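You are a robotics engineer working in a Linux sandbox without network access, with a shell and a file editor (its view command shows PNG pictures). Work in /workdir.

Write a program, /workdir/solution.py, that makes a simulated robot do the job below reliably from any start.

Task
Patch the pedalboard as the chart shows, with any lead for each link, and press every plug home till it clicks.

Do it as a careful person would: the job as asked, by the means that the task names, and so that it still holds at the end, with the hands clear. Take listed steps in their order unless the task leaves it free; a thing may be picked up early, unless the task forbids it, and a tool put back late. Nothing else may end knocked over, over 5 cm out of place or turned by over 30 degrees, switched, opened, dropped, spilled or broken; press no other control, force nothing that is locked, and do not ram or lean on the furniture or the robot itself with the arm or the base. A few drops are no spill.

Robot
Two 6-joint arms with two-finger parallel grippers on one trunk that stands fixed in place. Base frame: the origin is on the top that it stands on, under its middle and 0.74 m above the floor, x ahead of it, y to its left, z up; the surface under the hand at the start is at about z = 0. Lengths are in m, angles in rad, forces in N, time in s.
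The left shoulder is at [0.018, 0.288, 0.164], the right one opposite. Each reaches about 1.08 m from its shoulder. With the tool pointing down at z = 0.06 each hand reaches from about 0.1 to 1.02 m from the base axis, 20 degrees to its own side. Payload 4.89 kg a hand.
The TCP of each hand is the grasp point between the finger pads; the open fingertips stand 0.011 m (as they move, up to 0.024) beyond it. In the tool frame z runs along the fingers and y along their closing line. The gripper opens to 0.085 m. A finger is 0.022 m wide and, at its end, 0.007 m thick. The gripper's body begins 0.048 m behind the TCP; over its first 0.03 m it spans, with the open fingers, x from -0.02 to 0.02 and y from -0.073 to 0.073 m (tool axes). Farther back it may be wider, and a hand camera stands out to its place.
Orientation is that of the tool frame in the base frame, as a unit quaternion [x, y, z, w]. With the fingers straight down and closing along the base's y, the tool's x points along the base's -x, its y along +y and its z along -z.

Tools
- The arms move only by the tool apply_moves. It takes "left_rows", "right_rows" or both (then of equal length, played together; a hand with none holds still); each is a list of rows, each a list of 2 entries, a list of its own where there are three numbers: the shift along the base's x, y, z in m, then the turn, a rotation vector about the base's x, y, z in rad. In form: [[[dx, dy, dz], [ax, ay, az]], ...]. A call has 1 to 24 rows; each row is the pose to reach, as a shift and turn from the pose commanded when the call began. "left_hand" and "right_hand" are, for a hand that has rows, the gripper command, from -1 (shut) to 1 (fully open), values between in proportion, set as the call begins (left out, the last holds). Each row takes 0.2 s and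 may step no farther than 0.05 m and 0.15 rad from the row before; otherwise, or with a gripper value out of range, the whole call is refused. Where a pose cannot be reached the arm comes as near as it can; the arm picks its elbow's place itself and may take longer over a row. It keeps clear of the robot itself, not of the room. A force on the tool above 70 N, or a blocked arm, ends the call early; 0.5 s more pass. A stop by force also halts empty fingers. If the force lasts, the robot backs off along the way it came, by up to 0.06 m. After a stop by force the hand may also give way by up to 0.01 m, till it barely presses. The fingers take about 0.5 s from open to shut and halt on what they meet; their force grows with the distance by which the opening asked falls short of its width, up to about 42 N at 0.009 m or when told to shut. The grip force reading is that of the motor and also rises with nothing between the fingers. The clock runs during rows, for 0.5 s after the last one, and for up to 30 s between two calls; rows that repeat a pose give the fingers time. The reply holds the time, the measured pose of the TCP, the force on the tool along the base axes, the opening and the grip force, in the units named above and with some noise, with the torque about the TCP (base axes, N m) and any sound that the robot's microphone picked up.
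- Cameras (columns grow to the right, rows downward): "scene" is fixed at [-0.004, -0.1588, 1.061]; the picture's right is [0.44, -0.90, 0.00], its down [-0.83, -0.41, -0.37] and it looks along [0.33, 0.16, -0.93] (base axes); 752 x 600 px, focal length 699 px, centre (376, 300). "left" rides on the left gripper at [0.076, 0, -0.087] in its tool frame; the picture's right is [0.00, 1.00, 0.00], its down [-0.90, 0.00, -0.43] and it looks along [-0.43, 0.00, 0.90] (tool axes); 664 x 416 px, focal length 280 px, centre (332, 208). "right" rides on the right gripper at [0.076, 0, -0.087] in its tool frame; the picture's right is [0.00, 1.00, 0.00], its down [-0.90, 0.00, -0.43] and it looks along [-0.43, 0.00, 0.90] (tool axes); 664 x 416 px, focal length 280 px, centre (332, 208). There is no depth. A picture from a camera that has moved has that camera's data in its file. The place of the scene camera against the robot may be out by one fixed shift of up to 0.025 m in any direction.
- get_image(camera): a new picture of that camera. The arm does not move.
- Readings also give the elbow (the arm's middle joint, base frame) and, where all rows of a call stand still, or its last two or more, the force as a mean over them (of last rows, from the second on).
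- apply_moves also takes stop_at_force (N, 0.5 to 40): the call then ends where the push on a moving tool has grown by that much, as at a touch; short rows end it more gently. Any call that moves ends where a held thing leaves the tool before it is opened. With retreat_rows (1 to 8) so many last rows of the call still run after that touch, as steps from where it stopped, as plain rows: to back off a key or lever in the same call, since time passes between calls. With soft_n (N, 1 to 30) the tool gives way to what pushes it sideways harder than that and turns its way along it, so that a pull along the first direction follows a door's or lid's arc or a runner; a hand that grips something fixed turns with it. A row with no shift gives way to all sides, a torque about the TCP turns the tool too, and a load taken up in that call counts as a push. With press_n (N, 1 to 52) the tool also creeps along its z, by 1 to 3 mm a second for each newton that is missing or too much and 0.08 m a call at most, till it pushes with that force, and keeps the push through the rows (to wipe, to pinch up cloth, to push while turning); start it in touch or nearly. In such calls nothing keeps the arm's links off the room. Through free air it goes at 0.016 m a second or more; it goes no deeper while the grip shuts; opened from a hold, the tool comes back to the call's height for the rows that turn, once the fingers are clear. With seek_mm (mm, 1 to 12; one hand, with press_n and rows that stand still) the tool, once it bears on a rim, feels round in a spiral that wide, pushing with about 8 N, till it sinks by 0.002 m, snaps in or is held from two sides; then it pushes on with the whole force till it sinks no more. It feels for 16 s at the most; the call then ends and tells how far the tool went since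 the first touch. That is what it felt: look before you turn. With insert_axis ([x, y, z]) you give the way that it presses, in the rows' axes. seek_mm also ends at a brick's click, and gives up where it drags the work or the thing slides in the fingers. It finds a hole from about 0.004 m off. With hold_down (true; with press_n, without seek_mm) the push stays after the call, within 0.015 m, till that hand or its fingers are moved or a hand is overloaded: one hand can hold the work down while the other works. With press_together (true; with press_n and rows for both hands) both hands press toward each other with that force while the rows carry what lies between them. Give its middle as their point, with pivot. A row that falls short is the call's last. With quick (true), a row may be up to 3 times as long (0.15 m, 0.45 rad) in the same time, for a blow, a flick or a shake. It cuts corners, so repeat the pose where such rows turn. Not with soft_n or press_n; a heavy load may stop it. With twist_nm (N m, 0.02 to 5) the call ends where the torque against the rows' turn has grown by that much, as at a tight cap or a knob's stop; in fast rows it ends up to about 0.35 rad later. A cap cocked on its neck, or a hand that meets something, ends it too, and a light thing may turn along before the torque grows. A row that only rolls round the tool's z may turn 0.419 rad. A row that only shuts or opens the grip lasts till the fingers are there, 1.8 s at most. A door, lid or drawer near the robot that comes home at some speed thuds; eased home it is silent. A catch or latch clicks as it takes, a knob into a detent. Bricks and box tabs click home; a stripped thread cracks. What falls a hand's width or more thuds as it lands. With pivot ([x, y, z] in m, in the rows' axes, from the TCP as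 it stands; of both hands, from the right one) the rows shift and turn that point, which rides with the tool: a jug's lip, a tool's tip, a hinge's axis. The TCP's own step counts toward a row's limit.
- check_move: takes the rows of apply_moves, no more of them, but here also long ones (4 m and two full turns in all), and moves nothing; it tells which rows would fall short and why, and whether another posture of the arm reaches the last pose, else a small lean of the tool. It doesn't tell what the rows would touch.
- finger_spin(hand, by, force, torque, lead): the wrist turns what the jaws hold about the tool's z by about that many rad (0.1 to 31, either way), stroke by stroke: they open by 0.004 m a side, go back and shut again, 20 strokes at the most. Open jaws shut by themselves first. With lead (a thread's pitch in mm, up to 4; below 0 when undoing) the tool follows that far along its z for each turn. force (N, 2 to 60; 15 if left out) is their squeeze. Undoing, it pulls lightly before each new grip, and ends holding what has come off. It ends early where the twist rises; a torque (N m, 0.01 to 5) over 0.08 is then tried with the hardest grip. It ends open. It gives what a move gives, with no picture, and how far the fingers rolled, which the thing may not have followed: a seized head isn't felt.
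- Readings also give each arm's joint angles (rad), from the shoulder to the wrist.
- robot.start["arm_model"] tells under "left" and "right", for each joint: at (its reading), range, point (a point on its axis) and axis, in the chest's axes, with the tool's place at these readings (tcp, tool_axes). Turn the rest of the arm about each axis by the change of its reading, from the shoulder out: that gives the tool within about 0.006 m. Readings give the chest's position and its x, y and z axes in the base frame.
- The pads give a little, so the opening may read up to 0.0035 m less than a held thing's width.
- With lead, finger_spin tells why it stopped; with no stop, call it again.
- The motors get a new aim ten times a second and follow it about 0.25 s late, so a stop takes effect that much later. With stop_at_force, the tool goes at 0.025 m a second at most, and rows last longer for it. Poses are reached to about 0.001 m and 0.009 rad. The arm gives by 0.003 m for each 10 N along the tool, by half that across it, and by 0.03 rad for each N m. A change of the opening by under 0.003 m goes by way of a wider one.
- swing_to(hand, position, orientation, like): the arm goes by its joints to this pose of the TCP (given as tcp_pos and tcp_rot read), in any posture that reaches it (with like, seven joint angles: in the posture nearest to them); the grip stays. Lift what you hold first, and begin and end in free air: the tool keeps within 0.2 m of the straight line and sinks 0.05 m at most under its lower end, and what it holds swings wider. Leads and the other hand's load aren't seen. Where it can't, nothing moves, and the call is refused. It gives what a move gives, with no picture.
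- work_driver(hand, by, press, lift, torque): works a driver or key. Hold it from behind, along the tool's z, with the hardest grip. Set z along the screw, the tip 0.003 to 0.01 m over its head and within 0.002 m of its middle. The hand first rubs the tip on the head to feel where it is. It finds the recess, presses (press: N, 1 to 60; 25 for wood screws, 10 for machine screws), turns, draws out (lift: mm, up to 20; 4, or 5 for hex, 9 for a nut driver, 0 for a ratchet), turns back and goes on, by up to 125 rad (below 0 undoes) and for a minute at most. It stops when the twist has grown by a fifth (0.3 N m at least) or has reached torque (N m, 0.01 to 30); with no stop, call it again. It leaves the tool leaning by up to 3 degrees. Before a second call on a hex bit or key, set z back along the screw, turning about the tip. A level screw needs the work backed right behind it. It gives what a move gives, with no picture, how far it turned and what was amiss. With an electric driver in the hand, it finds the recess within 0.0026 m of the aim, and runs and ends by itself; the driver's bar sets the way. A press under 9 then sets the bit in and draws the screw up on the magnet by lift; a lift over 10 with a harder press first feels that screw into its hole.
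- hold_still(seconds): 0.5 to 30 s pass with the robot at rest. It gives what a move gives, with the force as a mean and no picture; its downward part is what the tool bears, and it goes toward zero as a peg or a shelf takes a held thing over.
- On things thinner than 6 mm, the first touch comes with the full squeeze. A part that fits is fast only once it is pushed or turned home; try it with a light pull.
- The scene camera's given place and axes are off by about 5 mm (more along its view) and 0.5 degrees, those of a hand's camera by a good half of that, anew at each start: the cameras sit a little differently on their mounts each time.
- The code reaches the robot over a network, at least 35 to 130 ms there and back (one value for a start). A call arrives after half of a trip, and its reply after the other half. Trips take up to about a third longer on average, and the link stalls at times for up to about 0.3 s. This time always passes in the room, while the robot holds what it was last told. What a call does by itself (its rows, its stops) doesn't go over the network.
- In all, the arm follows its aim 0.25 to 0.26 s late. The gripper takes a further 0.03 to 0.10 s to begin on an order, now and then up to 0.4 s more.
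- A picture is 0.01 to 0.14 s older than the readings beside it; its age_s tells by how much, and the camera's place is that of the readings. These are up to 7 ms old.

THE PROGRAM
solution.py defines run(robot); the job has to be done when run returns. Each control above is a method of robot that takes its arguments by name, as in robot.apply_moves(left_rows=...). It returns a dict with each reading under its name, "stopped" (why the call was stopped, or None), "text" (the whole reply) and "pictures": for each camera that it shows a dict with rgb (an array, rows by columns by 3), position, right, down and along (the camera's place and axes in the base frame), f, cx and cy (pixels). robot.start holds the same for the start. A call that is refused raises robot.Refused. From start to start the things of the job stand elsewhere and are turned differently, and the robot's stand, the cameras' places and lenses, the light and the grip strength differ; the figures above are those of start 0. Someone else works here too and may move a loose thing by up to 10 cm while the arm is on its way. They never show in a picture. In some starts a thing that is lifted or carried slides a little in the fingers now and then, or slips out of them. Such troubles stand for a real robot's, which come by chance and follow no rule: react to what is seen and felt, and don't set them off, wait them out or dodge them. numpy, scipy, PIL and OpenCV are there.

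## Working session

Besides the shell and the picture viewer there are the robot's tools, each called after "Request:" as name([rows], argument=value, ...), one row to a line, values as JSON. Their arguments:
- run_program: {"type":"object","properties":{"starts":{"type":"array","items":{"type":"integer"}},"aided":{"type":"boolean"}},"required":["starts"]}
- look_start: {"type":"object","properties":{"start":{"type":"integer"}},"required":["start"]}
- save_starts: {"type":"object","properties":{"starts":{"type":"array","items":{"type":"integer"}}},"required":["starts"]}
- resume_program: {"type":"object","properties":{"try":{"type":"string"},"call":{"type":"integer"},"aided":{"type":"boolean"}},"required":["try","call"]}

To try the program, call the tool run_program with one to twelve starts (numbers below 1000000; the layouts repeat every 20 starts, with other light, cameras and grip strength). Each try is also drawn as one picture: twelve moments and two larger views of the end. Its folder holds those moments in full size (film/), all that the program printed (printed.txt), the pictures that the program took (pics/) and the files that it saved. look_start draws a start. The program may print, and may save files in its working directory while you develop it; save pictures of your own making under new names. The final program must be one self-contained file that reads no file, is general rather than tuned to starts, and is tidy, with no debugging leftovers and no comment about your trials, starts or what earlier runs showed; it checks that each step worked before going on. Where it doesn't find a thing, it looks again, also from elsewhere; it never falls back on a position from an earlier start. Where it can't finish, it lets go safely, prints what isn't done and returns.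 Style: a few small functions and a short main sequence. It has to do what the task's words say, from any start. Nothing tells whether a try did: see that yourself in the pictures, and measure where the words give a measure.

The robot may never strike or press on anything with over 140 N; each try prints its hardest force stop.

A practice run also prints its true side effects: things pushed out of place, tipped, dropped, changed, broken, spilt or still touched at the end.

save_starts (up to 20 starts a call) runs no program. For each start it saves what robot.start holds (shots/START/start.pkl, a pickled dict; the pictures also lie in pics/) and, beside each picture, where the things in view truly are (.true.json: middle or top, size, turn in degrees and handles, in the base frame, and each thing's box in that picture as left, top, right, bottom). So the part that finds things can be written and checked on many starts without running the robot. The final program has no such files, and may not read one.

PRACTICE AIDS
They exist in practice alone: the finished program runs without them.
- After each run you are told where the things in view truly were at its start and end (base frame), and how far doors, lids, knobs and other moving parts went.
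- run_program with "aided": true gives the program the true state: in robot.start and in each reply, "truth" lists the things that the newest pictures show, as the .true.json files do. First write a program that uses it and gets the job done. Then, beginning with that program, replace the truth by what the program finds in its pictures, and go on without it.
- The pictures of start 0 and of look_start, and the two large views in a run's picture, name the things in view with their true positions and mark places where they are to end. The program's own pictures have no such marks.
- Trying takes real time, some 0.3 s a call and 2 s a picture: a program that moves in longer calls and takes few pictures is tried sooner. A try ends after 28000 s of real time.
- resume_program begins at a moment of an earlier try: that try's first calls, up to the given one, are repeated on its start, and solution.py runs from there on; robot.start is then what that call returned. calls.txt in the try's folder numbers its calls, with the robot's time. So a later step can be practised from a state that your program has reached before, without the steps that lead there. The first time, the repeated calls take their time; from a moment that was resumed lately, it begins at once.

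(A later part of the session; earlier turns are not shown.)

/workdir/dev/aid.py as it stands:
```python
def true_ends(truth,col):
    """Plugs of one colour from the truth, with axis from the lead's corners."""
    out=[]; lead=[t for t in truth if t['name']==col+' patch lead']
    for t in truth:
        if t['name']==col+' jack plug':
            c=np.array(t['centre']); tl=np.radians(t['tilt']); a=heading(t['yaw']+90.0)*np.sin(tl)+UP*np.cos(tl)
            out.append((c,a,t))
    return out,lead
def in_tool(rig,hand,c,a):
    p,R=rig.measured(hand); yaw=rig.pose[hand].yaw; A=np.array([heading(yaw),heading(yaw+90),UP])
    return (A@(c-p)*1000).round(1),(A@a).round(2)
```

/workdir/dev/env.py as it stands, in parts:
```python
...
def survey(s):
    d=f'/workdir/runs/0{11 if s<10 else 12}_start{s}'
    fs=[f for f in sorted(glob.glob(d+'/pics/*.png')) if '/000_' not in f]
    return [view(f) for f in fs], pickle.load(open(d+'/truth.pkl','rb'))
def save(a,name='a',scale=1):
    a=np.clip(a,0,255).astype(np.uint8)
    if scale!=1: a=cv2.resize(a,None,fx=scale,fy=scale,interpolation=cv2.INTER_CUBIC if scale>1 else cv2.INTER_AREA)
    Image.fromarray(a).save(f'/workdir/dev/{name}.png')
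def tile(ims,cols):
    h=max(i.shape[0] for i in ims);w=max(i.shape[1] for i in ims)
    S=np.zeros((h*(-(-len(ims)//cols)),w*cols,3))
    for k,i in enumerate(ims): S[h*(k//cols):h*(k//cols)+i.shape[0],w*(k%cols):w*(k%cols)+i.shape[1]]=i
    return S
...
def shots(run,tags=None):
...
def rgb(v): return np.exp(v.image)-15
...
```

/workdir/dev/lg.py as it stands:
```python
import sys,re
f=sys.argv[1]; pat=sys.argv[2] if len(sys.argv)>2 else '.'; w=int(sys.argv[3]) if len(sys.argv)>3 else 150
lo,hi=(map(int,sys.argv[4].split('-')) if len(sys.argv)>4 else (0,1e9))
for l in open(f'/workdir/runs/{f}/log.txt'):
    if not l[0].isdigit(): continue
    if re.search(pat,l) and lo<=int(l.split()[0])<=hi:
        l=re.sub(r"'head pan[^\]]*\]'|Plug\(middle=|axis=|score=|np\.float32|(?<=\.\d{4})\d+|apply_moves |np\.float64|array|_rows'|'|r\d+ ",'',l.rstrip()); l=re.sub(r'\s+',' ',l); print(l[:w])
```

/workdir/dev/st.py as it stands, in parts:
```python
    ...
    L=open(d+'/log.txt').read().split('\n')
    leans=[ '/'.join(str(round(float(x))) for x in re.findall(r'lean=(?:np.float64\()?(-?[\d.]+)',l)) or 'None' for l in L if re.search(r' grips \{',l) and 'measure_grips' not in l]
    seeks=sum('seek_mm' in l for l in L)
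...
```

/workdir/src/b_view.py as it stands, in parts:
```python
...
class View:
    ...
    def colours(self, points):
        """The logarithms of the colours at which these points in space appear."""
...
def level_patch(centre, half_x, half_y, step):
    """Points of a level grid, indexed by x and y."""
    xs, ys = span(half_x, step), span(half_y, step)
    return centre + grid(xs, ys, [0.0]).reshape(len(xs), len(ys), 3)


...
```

View /workdir/runs/026_start92/film.png

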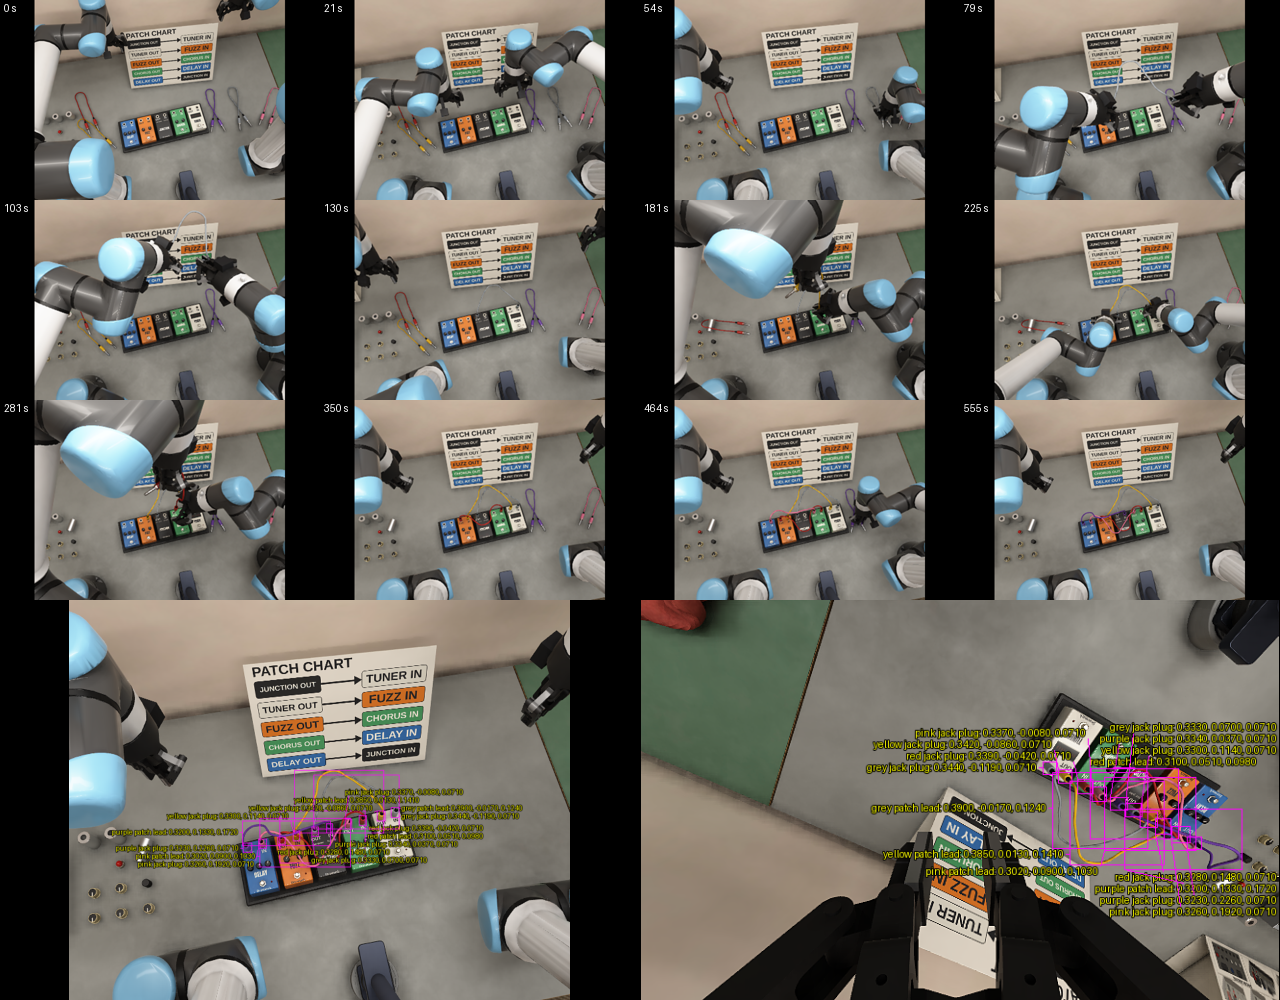

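```bash
cd /workdir && for s in 80 81 94 99 92 85 87; do python dev/lg.py 026_start$s 'back_off.*left_hand' 400 | grep -o 'F\[[^]]*\]' | python -c "
import sys,numpy as np
print($s,*['%.0f'%np.linalg.norm(eval(l[1:])) for l in sys.stdin])"; done; for s in 80 99 87 84; do grep -B1 -A3 -E 'home depth 0.02[678]' runs/026_start$s/log.txt | sed -E 's/stopped in row[^|]*\|/STOP|/; s/ r[0-9]+ / /' | cut -c1-170; echo; done
python - <<'E'
exec(open('/workdir/dev/env.py').read())
P=shots('026_start92',['survey','approach'])
print([(p['n'],p['tag'][0],p['cam']) for p in P][:30])
Q=[p for p in P if p['cam']=='left']
save(tile([rgb(p['view']) for p in Q if p['tag'][0]=='approach'][:1]+[rgb(Q[0]['view'])],1),scale=1.6)
E
```

```text
80 1 1 1 1 2 4 1 7 7 4
81 1 1 0 2 1 5 1 7 7 5
94 1 1 1 5 1 6 6 3 8 3
99 2 1 1 3 0 2 1 4 1 3
92 1 0 1 5 1 2 1 1 1 5
85 2 1 1 5 0 2 0 2 4 4
87 1 1 1 5 1 2 1 3 2 6
348 t427.4 press_home apply_moves {'right_rows': 8, 'stop_at_force': 28}   | r [ 0.2711 -0.0116  0.1018] F[-4.7, -3.3, 27.5] g0.0138
348 t427.4 home depth 0.027902839386221533 0
349 t428.8 press_home apply_moves {'right_rows': 4, 'stop_at_force': 38}  ['heard: snap'] | r [ 0.2706 -0.0123  0.0994] F[-6.8, -5.5, 53.2] g0.0138
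349 t428.8 home depth 0.03025816112114263 1
350 t429.6 ease_off apply_moves {'right_rows': 1}   | r [ 0.2708 -0.0122  0.0995] F[-3.2, -2.0, 19.5] g0.0138

241 t333.1 press_home apply_moves {'right_rows': 7, 'stop_at_force': 28}  ['heard: snap'] | r [0.3851 0.0082 0.0952] F[-5.3, -2.2, 29.4] g0.0138
241 t333.1 home depth 0.0267336799398318 1
242 t333.9 ease_off apply_moves {'right_rows': 1}   | r [0.3852 0.0084 0.0952] F[-1.9, -0.6, 10.6] g0.0138
243 t336.1 back_off apply_moves {'left_hand': -0.4117647058823529, 'right_hand': -0.4117647058823529, 'left_rows': 3, 'right_rows': 3}   | l [0.3525 0.1956 0.0976] F[-0.2
244 t337.7 back_off apply_moves {'left_rows': 5, 'right_rows': 5}   | l [0.3202 0.1974 0.146 ] F[0.6, 0.1, 0.1] g0.0253 | r [ 0.3569 -0.0063  0.1403] F[0.7, 0.8, -0.7] g0

392 t505.2 press_home apply_moves {'right_rows': 5, 'stop_at_force': 28}   | r [0.3813 0.0356 0.0988] F[-3.1, -2.1, 19.1] g0.0137
392 t505.2 home depth 0.028832764470809943 0
393 t506.6 press_home apply_moves {'right_rows': 4, 'stop_at_force': 38}  ['heard: snap'] | r [0.3816 0.0353 0.0971] F[-7.3, -5.4, 43.7] g0.0137
393 t506.6 home depth 0.030529348561390883 1
394 t507.3 ease_off apply_moves {'right_rows': 1}   | r [0.3818 0.035  0.0971] F[-3.3, -1.5, 16.7] g0.0137

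96 t125.2 press_home apply_moves {'right_rows': 7, 'stop_at_force': 28} STOP| r [ 0.4019 -0.1952  0.0975] F[4.0, 1.1, -1.0] g0.0138
96 t125.2 home depth 0.02887778564144708 1
97 t126.0 ease_off apply_moves {'right_rows': 1}   | r [ 0.4019 -0.1952  0.0975] F[-1.2, -0.7, 1.6] g0.0138
98 t127.4 back_off apply_moves {'left_hand': -0.4117647058823529, 'right_hand': -0.4117647058823529, 'left_rows': 3, 'right_rows': 3}   | l [ 0.3894 -0.0047  0.0984] F[-0
99 t129.0 back_off apply_moves {'left_rows': 5, 'right_rows': 5}   | l [0.3613 0.0017 0.1506] F[0.0, 0.1, -0.1] g0.0254 | r [ 0.3718 -0.205   0.1486] F[0.2, 0.6, -0.4] g0

[(3, 'survey', 'left'), (4, 'survey', 'right'), (6, 'survey', 'left'), (7, 'survey', 'right'), (9, 'survey', 'left'), (10, 'survey', 'right'), (28, 'survey', 'left'), (29, 'survey', 'right'), (31, 'survey', 'left'), (32, 'survey', 'right'), (34, 'survey', 'left'), (35, 'survey', 'right'), (41, 'approach', 'right'), (99, 'survey', 'left'), (100, 'survey', 'right'), (102, 'survey', 'left'), (103, 'survey', 'right'), (105, 'survey', 'left'), (106, 'survey', 'right'), (113, 'approach', 'left'), (173, 'survey', 'left'), (174, 'survey', 'right'), (176, 'survey', 'left'), (177, 'survey', 'right'), (179, 'survey', 'left'), (180, 'survey', 'right'), (186, 'approach', 'left'), (248, 'survey', 'left'), (249, 'survey', 'right'), (251, 'survey', 'left')]
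```

View /workdir/dev/a.png

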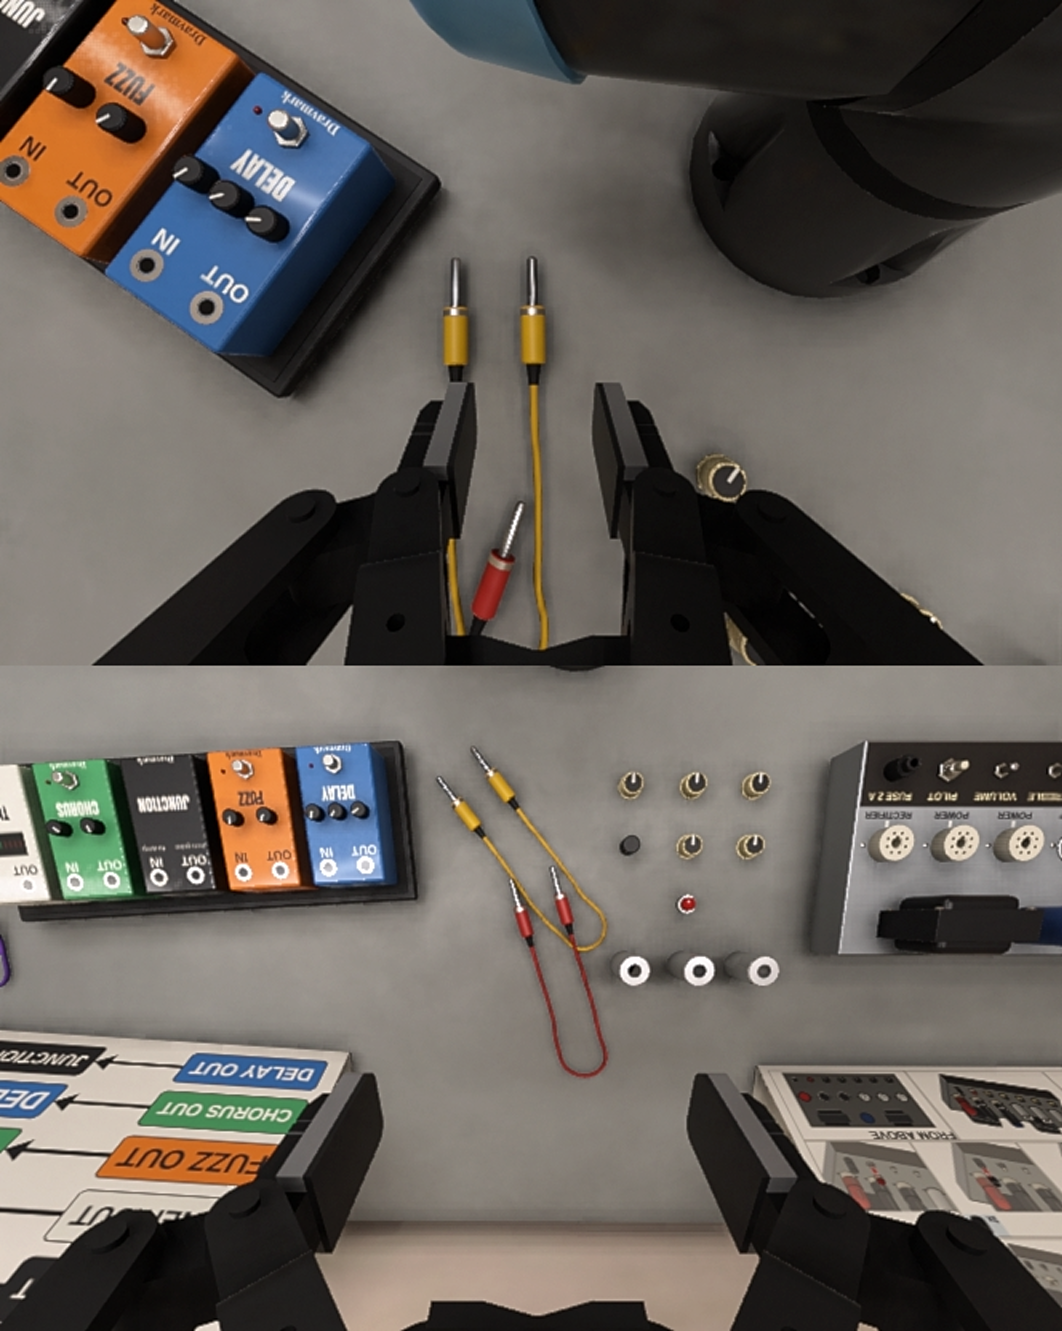

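```bash
cd /workdir && cat > dev/t21.py <<'E'
exec(open('/workdir/dev/env.py').read())
side=int(sys.argv[1]); ims=[]
for s in range(20):
    views,_=survey(s)
    v=[v for v in views if v.camera==('left' if side>0 else 'right')][0]
    pts=level_patch(np.array([0.33,0.36*side,0.003]),0.27,0.2,0.0012)[::-1,::-1]
    im=(np.exp(v.colours(pts))-15).copy(); cv2.putText(im,str(s),(5,25),0,0.8,(255,255,0),2); ims.append(im)
save(tile(ims,5))
E
python dev/t21.py 1
```

```text
(no output)
```

View /workdir/dev/a.png

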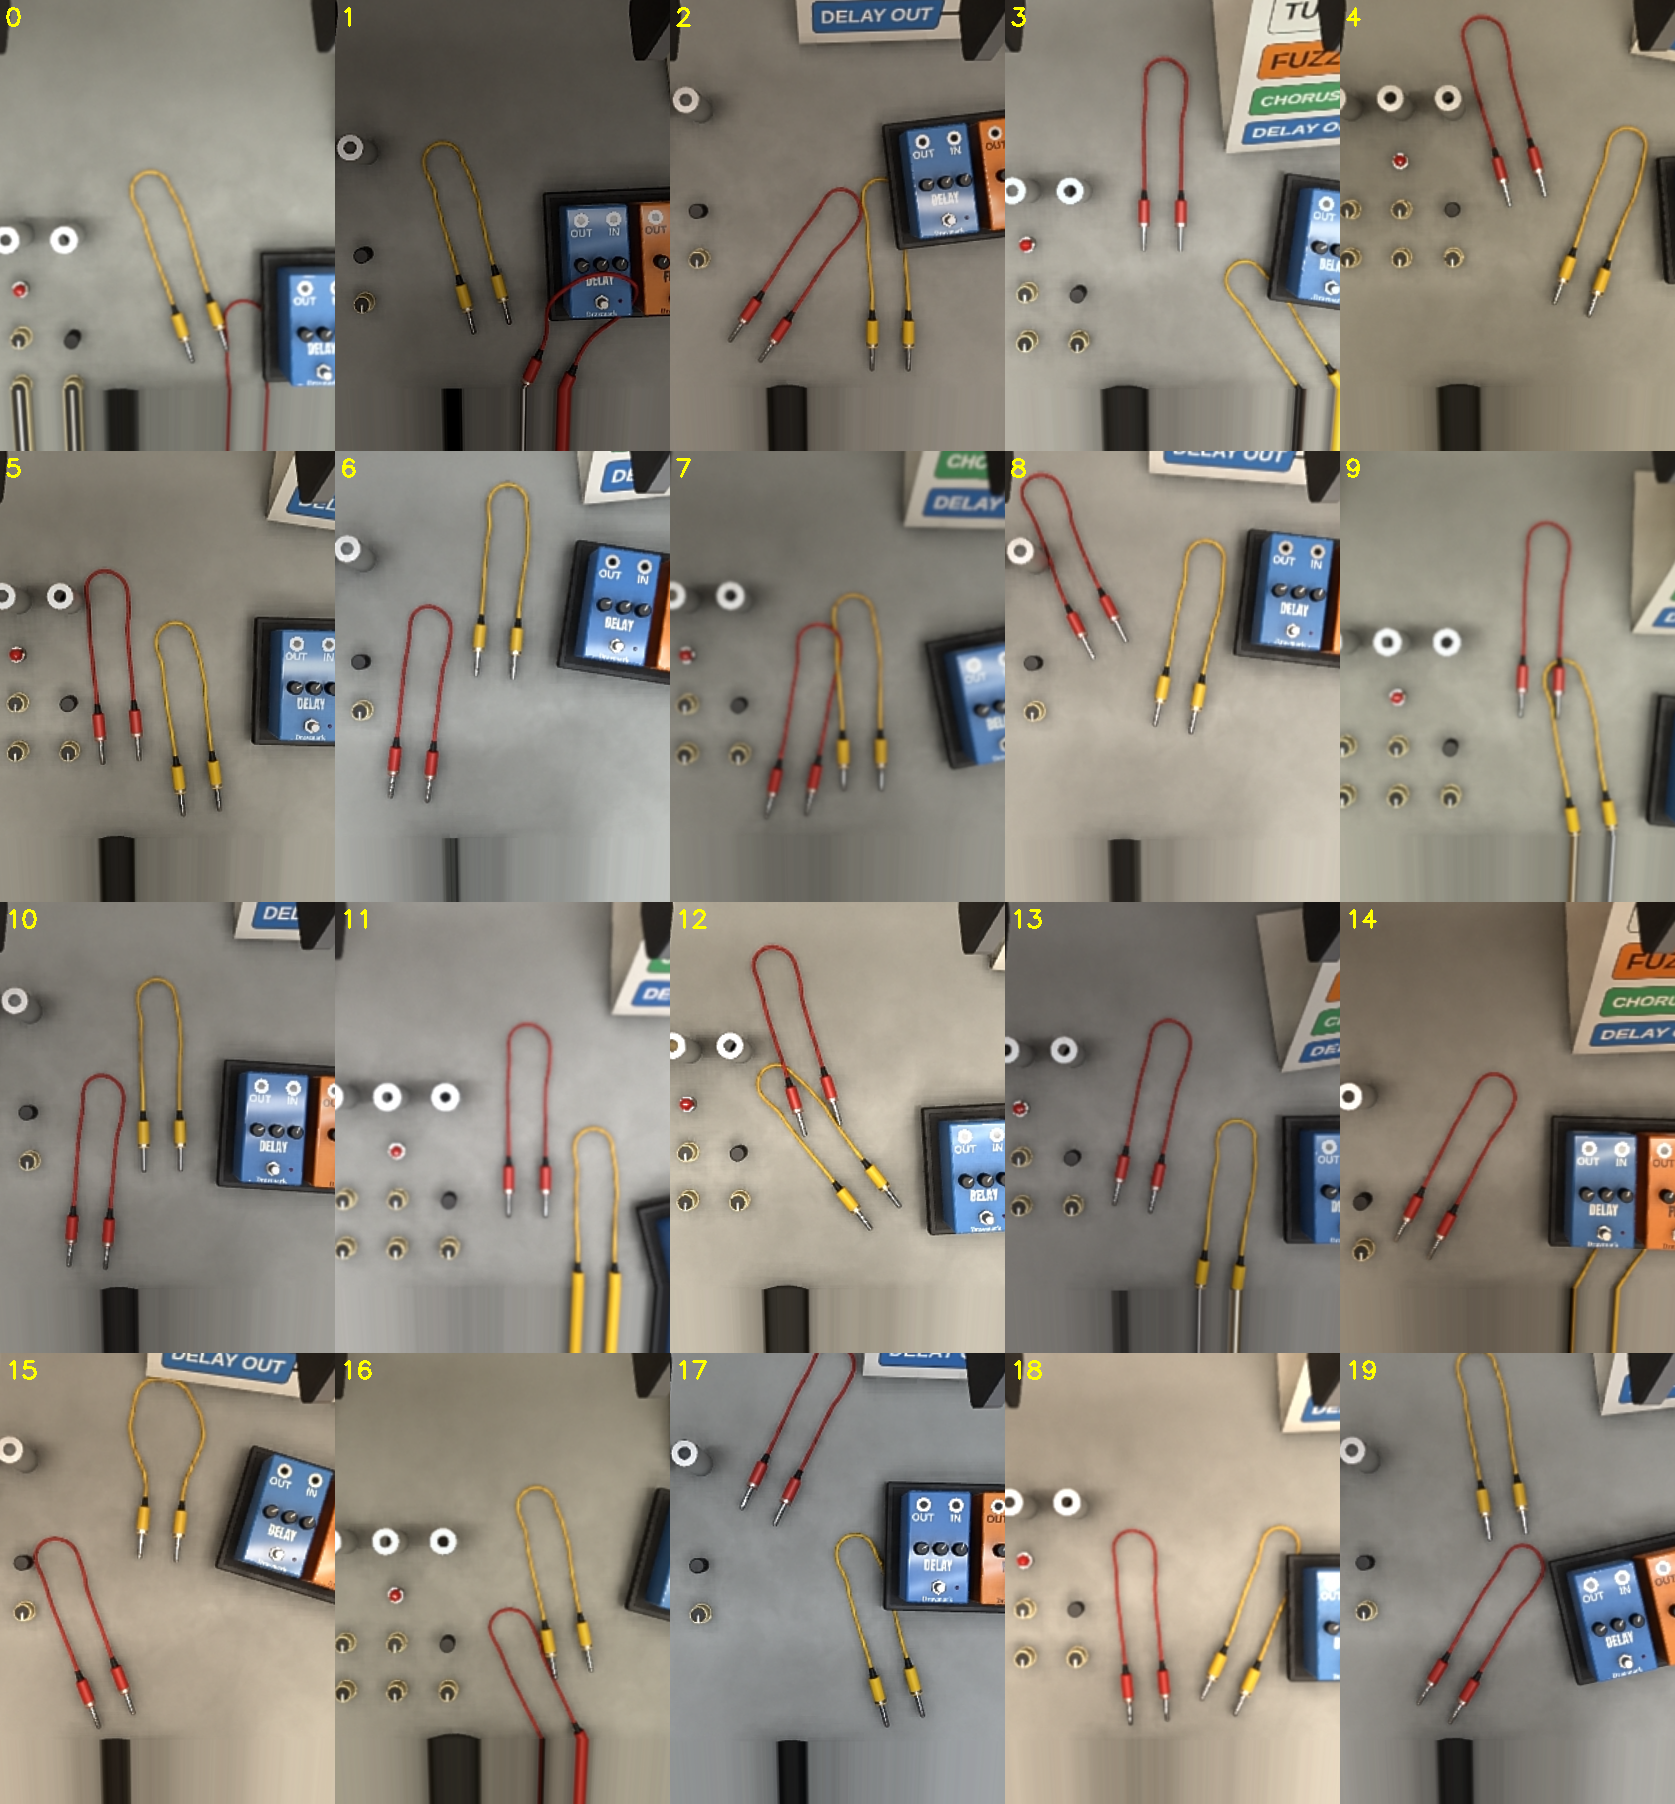

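```bash
cd /workdir && grep -E '^(565|566|567) ' runs/026_start94/log.txt | sed -E 's/the force on the tool changed by as much as was asked; the commanded pose now lies on the row.s line, as far along as the tool got/ASKED/g' | cut -c1-420; python dev/lg.py 026_start99 'press_home|depth|grips \{| lean ' 600 215-241 | sed -E 's/stopped in row[^|]*\|/STOP|/' | cut -c1-220; grep -h "press_home.*'stop_at_force': 28" runs/02[56]*/log.txt | grep -c 'stopped in row';  grep -h "press_home.*'stop_at_force': 28" runs/02[56]*/log.txt | grep 'stopped in row' | sed -E 's/.*(\| [lr] .*)/\1/' | head -30
```

```text
565 t635.3 r1063 press_home apply_moves {'left_rows': 3, 'press_n': 10, 'seek_mm': 5, 'insert_axis': [0, 0, -1]} stopped in row 3 (left hand): it sank and bears again, or is held from two sides; the commanded pose is now the measured one ['the left tool went since the first touch: [0.0, -0.0017, -0.0092]', 'stopped in row 3 (left hand): it sank and bears again, or is held from two sides; the commanded pose is now the
565 t635.3 r1063 sought depth 0.01940839887561651
566 t637.2 r1068 press_home apply_moves {'left_rows': 5, 'stop_at_force': 28} stopped in row 5 (left hand): ASKED ['heard: snap', "stopped in row 5 (left hand): ASKED"] | l [0.3166 0.2753 0.0984] F[-0.8, 3.1, 5.4] g0.0137
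566 t637.2 r1068 home depth 0.02731660003419894 1
567 t638.0 r1070 ease_off apply_moves {'left_rows': 1}   | l [0.3166 0.2751 0.0984] F[-2.3, 4.9, 3.9] g0.0137
218 t304.1 lean -11.2 -0.1 -0.2 33.0 -1.8450 ([0.2753, 0.0048, 0.2843]), ([ 0.2225, -0.1259, 0.9668]), (0.7390))
221 t307.8 lean 0.9 0.1 -0.3 33.0 -0.0862 ([0.2755, 0.0057, 0.284 ]), ([ 0.2256, -0.095 , 0.9696]), (0.7380))
227 t316.6 grips {left: Grip(offset=([ 0.0147, -0.0003, 0.0137]), lean=(33.2999), trusted=True), right: Grip(offset=([ 0.0014, -0.0003, 0.0141]), lean=(31.45), trusted=True)}
231 t321.0 pic left press_home
232 t322.3 press_home {left: 3} | l [0.3491 0.196 0.1332] F[-0.8, 0.7, -0.9] g0.0134
233 t323.1 press_home {left: 1} | l [0.3516 0.1964 0.1321] F[-0.1, -0.4, 0.4] g0.0134
234 t324.6 press_home {left: 5, stop_at_force: 8} | l [0.3522 0.1965 0.1173] F[-2.0, -1.2, 2.4] g0.0134
234 t324.6 depth 0.0114
235 t326.6 press_home {left: 7, stop_at_force: 28} [heard: snap] | l [0.3526 0.1956 0.0976] F[-4.1, -1.4, 20.4] g0.0134
235 t326.6 home depth 0.0312 1
237 t327.4 pic right press_home
238 t328.7 press_home {right: 3} | r [0.3834 0.0091 0.1259] F[0.0, 0.1, 0.7] g0.0138
239 t329.5 press_home {right: 1} | r [0.3856 0.0084 0.1253] F[0.7, 0.7, 0.2] g0.0138
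240 t331.1 press_home {right: 5, stop_at_force: 8} | r [0.3855 0.008 0.1118] F[-3.8, -0.1, 3.2] g0.0138
240 t331.1 depth 0.0102
241 t333.1 press_home {right: 7, stop_at_force: 28} [heard: snap] | r [0.3851 0.0082 0.0952] F[-5.3, -2.2, 29.4] g0.0138
241 t333.1 home depth 0.0267 1
15
| l [0.2735 0.122  0.0952] F[0.3, 0.4, 2.2] g0.0136
| l [0.263  0.081  0.0987] F[-4.1, 2.1, 3.9] g0.0136
| r [ 0.2427 -0.1542  0.0958] F[0.7, 0.7, 0.3] g0.0135
| r [ 0.2753 -0.1227  0.0976] F[-5.3, -3.2, 4.5] g0.0137
| l [0.2706 0.224  0.0991] F[-0.3, -0.6, 1.2] g0.0134
| l [0.342  0.2453 0.0979] F[1.2, 0.1, 2.0] g0.0135
| r [ 0.3085 -0.1048  0.1011] F[2.6, 1.0, -0.1] g0.0137
| l [0.3458 0.128  0.0968] F[7.1, -3.6, -6.1] g0.0134
| r [ 0.4019 -0.1952  0.0975] F[4.0, 1.1, -1.0] g0.0138
| l [0.3651 0.147  0.097 ] F[-4.0, 0.9, 8.5] g0.0136
| l [0.3655 0.1912 0.0961] F[-0.3, -0.7, 1.2] g0.0137
| l [0.4504 0.2488 0.1027] F[-6.4, 2.7, 4.5] g0.0135
| l [0.311  0.1633 0.0964] F[4.5, 1.7, -0.2] g0.0135
| l [0.313  0.2399 0.0986] F[0.3, -0.2, 1.1] g0.0136
| l [0.3166 0.2753 0.0984] F[-0.8, 3.1, 5.4] g0.0137
```

```bash
cd /workdir && ls runs/026_start94/film; python - <<'E'
exec(open('/workdir/dev/env.py').read())
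P=shots('026_start94',['press_home'])
save(tile([rgb(p['view'])[100:416,132:532] for p in P[-2:]],2),scale=2)
E
```

```text
00_0s.png
01_24s.png
02_66s.png
03_91s.png
04_115s.png
05_149s.png
06_216s.png
07_270s.png
08_338s.png
09_422s.png
10_583s.png
11_653s.png
```

View /workdir/dev/a.png

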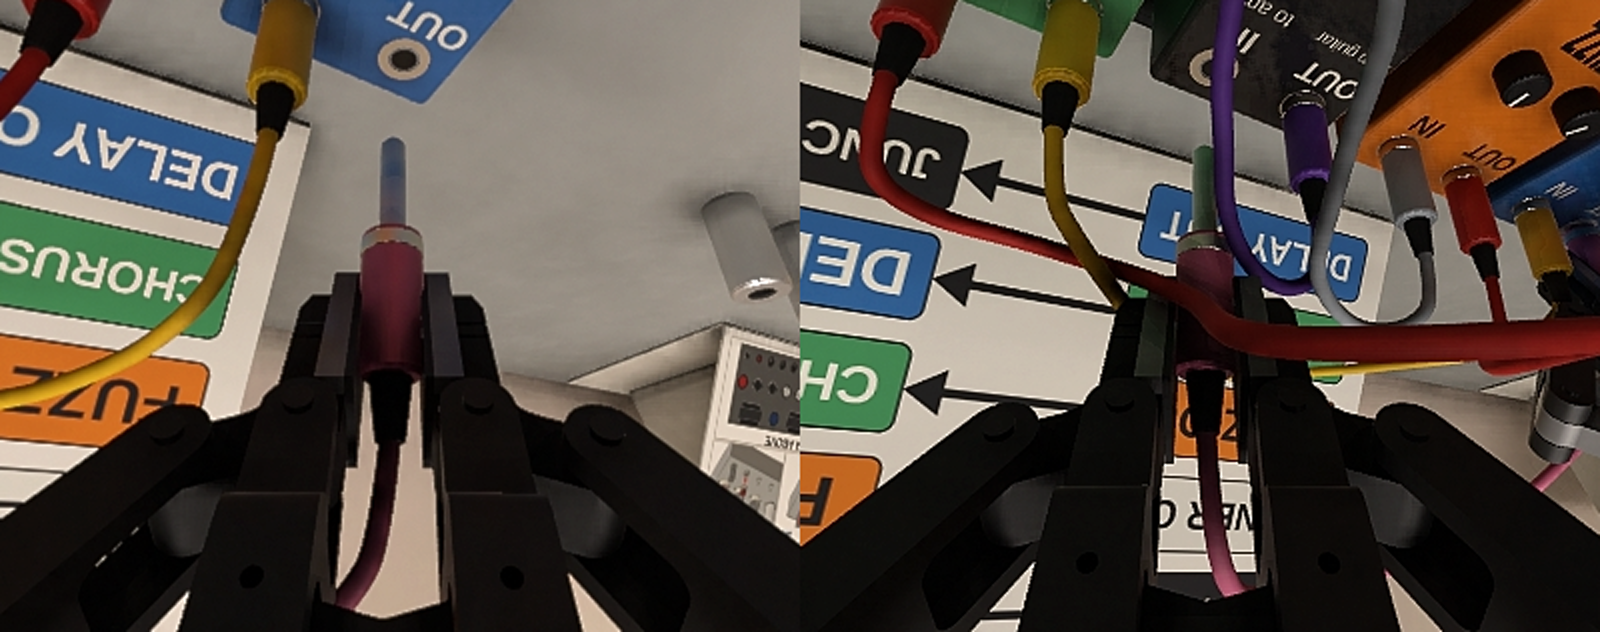

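```bash
cd /workdir && python dev/lg.py 026_start86 ' lean | far |grips \{|TROUBLE|take_plug.*hand' 250 0-125 | grep -v 'measure_gr' | cut -c1-200; echo; python dev/lg.py 026_start88 ' lean | far |grips \{|TROUBLE' 250 370-402 | grep -v 'measure_gr'| cut -c1-200; echo; python dev/lg.py 026_start84 ' lean | far |grips \{|TROUBLE' 250 345-382 | grep -v 'measure_gr'| cut -c1-200; echo;  python dev/lg.py 026_start81 ' lean | far |grips \{|TROUBLE' 250 375-436 | grep -v 'measure_gr'| cut -c1-200
cat > dev/t22.py <<'E'
exec(open('/workdir/dev/env.py').read())
ims=[]
for a in sys.argv[1:]:
    run,n=a.split(':'); n=int(n)
    for p in shots(run,['measure_grips']):
        if n-3<=p['n']<=n:
            im=rgb(p['view'])[60:416,172:492].copy(); cv2.putText(im,'%s %d'%(run[-2:],p['n']),(5,20),0,0.6,(255,255,0),2); ims.append(im)
save(tile(ims,4),scale=1.3)
E
python dev/t22.py 026_start86:85 026_start88:401 026_start84:381 026_start99:227
```

```text
47 t52.4 take_plug {right_hand: -1.0, right: 4} | r [ 0.1835 -0.1206 0.0286] F[-0.1, 0.6, 0.5] g0.0138
55 t65.2 far ([ 0.3015, -0.0095, 0.3008]), ([-0.3488, -0.4314, 0.832 ]), (0.6507)) ([ 0.307 , -0.0365, 0.3014]), ([-0.3712, -0.3403, 0.8639]), (0.6536))
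59 t73.7 lean 15.4 -6.6 -0.6 33.0 8.2558 ([ 0.3079, -0.049 , 0.3005]), ([-0.4702, -0.3237, 0.8211]), (0.6590))
62 t78.0 lean -1.7 -5.4 -0.1 41.3474 9.2041 ([ 0.3084, -0.047 , 0.3004]), ([-0.4586, -0.3344, 0.8233]), (0.6721))
69 t87.9 far ([0.3222, 0.0472, 0.2825]), ([ 0.3148, -0.2011, 0.9276]), (0.4744)) ([0.2992, 0.0456, 0.2867]), ([0.3744, 0.0862, 0.9232]), (0.5492))
73 t96.5 lean -17.9 6.8 0.8 33.0 26.3992 ([0.3014, 0.0417, 0.2854]), ([0.4133, 0.2922, 0.8624]), (0.6734))
76 t100.8 lean -12.6 5.5 -1.8 33.0 16.8002 ([0.2978, 0.0295, 0.2835]), ([0.3981, 0.1318, 0.9078]), (0.6526))
79 t104.6 lean -1.5 6.5 0.5 33.0 18.3756 ([0.2963, 0.0286, 0.284 ]), ([0.401 , 0.1583, 0.9023]), (0.6144))
85 t113.1 grips {left: Grip(offset=([ 0.0141, -0.0007, 0.0201]), lean=(68.9), trusted=True), right: Grip(offset=([ 0.0068, -0.0004, 0.0214]), lean=(51.0), trusted=True)}
85 t113.1 TROUBLE a plug sits badly in the fingers
92 t122.2 far ([0.2561, 0.0033, 0.2996]), ([-0.1395, 0.3646, 0.9206]), (0.6905)) ([0.2566, 0.001 , 0.2988]), ([-0.134 , 0.36 , 0.9233]), (0.6869))
96 t130.8 lean -11.3 0.3 0.6 45.7756 -22.5790 ([0.2562, 0.0034, 0.2998]), ([-0.1314, 0.3611, 0.9232]), (0.7171))
99 t134.8 lean 3.2 0.2 -1.0 45.7756 -19.7896 ([0.2573, 0.0004, 0.2988]), ([-0.1148, 0.3189, 0.9408]), (0.7194))
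105 t143.3 grips {left: Grip(offset=([ 0.0063, -0.0003, 0.0184]), lean=(21.8), trusted=True), right: Grip(offset=([ 0.0069, -0.0004, 0.0214]), lean=(50.55), trusted=True)}

371 t509.1 far ([ 0.3172, -0.0026, 0.2745]), ([-0.0425, 0.1111, 0.9929]), (0.6749)) ([0.2605, 0.0047, 0.2737]), ([ 0.0322, -0.0772, 0.9965]), (0.6821))
375 t517.5 lean 11.2 -0.5 -0.7 33.0 -1.8503 ([0.2974, 0.0204, 0.2734]), ([-0.0339, -0.0209, 0.9992]), (0.7066))
378 t521.0 lean -4.1 0.4 -1.5 39.0310 0.2159 ([0.295, 0.017, 0.272]), ([-0.0159, 0.0107, 0.9998]), (0.7015))
385 t530.9 far ([ 0.2741, -0.0105, 0.2903]), ([0.2315, 0.0627, 0.9708]), (0.7559)) ([ 0.2745, -0.0116, 0.2899]), ([0.2315, 0.0626, 0.9708]), (0.7449))
389 t539.9 lean 9.8 -1.8 -4.5 33.0 6.9635 ([ 0.2803, -0.0301, 0.2856]), ([ 0.2667, -0.0169, 0.9636]), (0.7446))
392 t543.8 lean -8.5 -2.3 1.9 38.3063 3.3532 ([ 0.2766, -0.0224, 0.2875]), ([0.2418, 0.0387, 0.9696]), (0.7564))
395 t547.5 lean -3.4 -2.3 -0.2 38.3063 1.9791 ([ 0.2752, -0.0192, 0.2873]), ([0.2227, 0.0559, 0.9733]), (0.7459))
401 t556.6 grips {left: Grip(offset=([0.0018, 0.0006, 0.0102]), lean=(48.3499), trusted=True), right: Grip(offset=([0.012 , 0.0003, 0.0136]), lean=(34.0500), trusted=True)}
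401 t556.6 TROUBLE a plug sits badly in the fingers

357 t485.5 far ([ 0.2888, -0.0093, 0.2737]), ([-0.0111, 0.0257, 0.9996]), (0.7266)) ([0.2638, 0.0097, 0.2752]), ([ 0.0658, -0.0454, 0.9968]), (0.7269))
361 t493.4 lean -3.5 4.0 0.6 33.0 -2.7505 ([ 0.2825, -0.0043, 0.275 ]), ([-0.017 , 0.0449, 0.9988]), (0.7019))
368 t503.0 far ([0.2862, 0.0011, 0.2841]), ([ 0.231 , -0.0354, 0.9723]), (0.6532)) ([0.2745, 0.0076, 0.2837]), ([ 0.2555, -0.0541, 0.9653]), (0.6745))
372 t511.3 lean -12.4 5.7 -0.3 33.0 0.3295 ([0.2741, 0.0044, 0.2836]), ([ 0.2314, -0.0898, 0.9687]), (0.7087))
375 t515.4 lean 0.1 5.8 -0.0 33.0 0.2983 ([0.2741, 0.0045, 0.2835]), ([ 0.2281, -0.089 , 0.9696]), (0.6789))
381 t524.5 grips {left: Grip(offset=([0.0134, 0.0004, 0.0101]), lean=(33.3000), trusted=True), right: Grip(offset=([-0.0087, 0.0003, 0.0108]), lean=(47.25), trusted=True)}
381 t524.5 TROUBLE a plug sits badly in the fingers

407 t519.9 far ([0.282 , 0.0051, 0.2693]), ([-0.2475, -0.1357, 0.9593]), (0.6986)) ([0.2819, 0.0053, 0.2694]), ([-0.2459, -0.1311, 0.9604]), (0.6907))
411 t528.6 lean -12.9 -0.1 1.2 33.0 0.2460 ([0.2808, 0.0078, 0.2705]), ([-0.2496, -0.1078, 0.9623]), (0.7171))
414 t532.9 lean -0.4 -0.4 -0.0 33.0 -0.0026 ([0.2804, 0.0081, 0.2705]), ([-0.2553, -0.1057, 0.9611]), (0.7174))
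421 t542.6 far ([0.2803, 0.0068, 0.2698]), ([ 0.1593, -0.0385, 0.9865]), (0.6952)) ([0.3116, 0.0132, 0.2704]), ([0.1607, 0.1517, 0.9753]), (0.6907))
425 t551.6 lean -3.9 -2.4 -0.9 33.0 13.3949 ([0.3005, 0.0147, 0.2692]), ([0.1962, 0.1677, 0.9661]), (0.7034))
431 t561.8 grips {left: Grip(offset=([ 0.0059, -0.0004, 0.0202]), lean=(32.9000), trusted=True), right: Grip(offset=([ 0.0117, -0.0007, 0.0155]), lean=(46.6), trusted=True)}
436 t561.8 TROUBLE the sockets are out of reach with these grips
```

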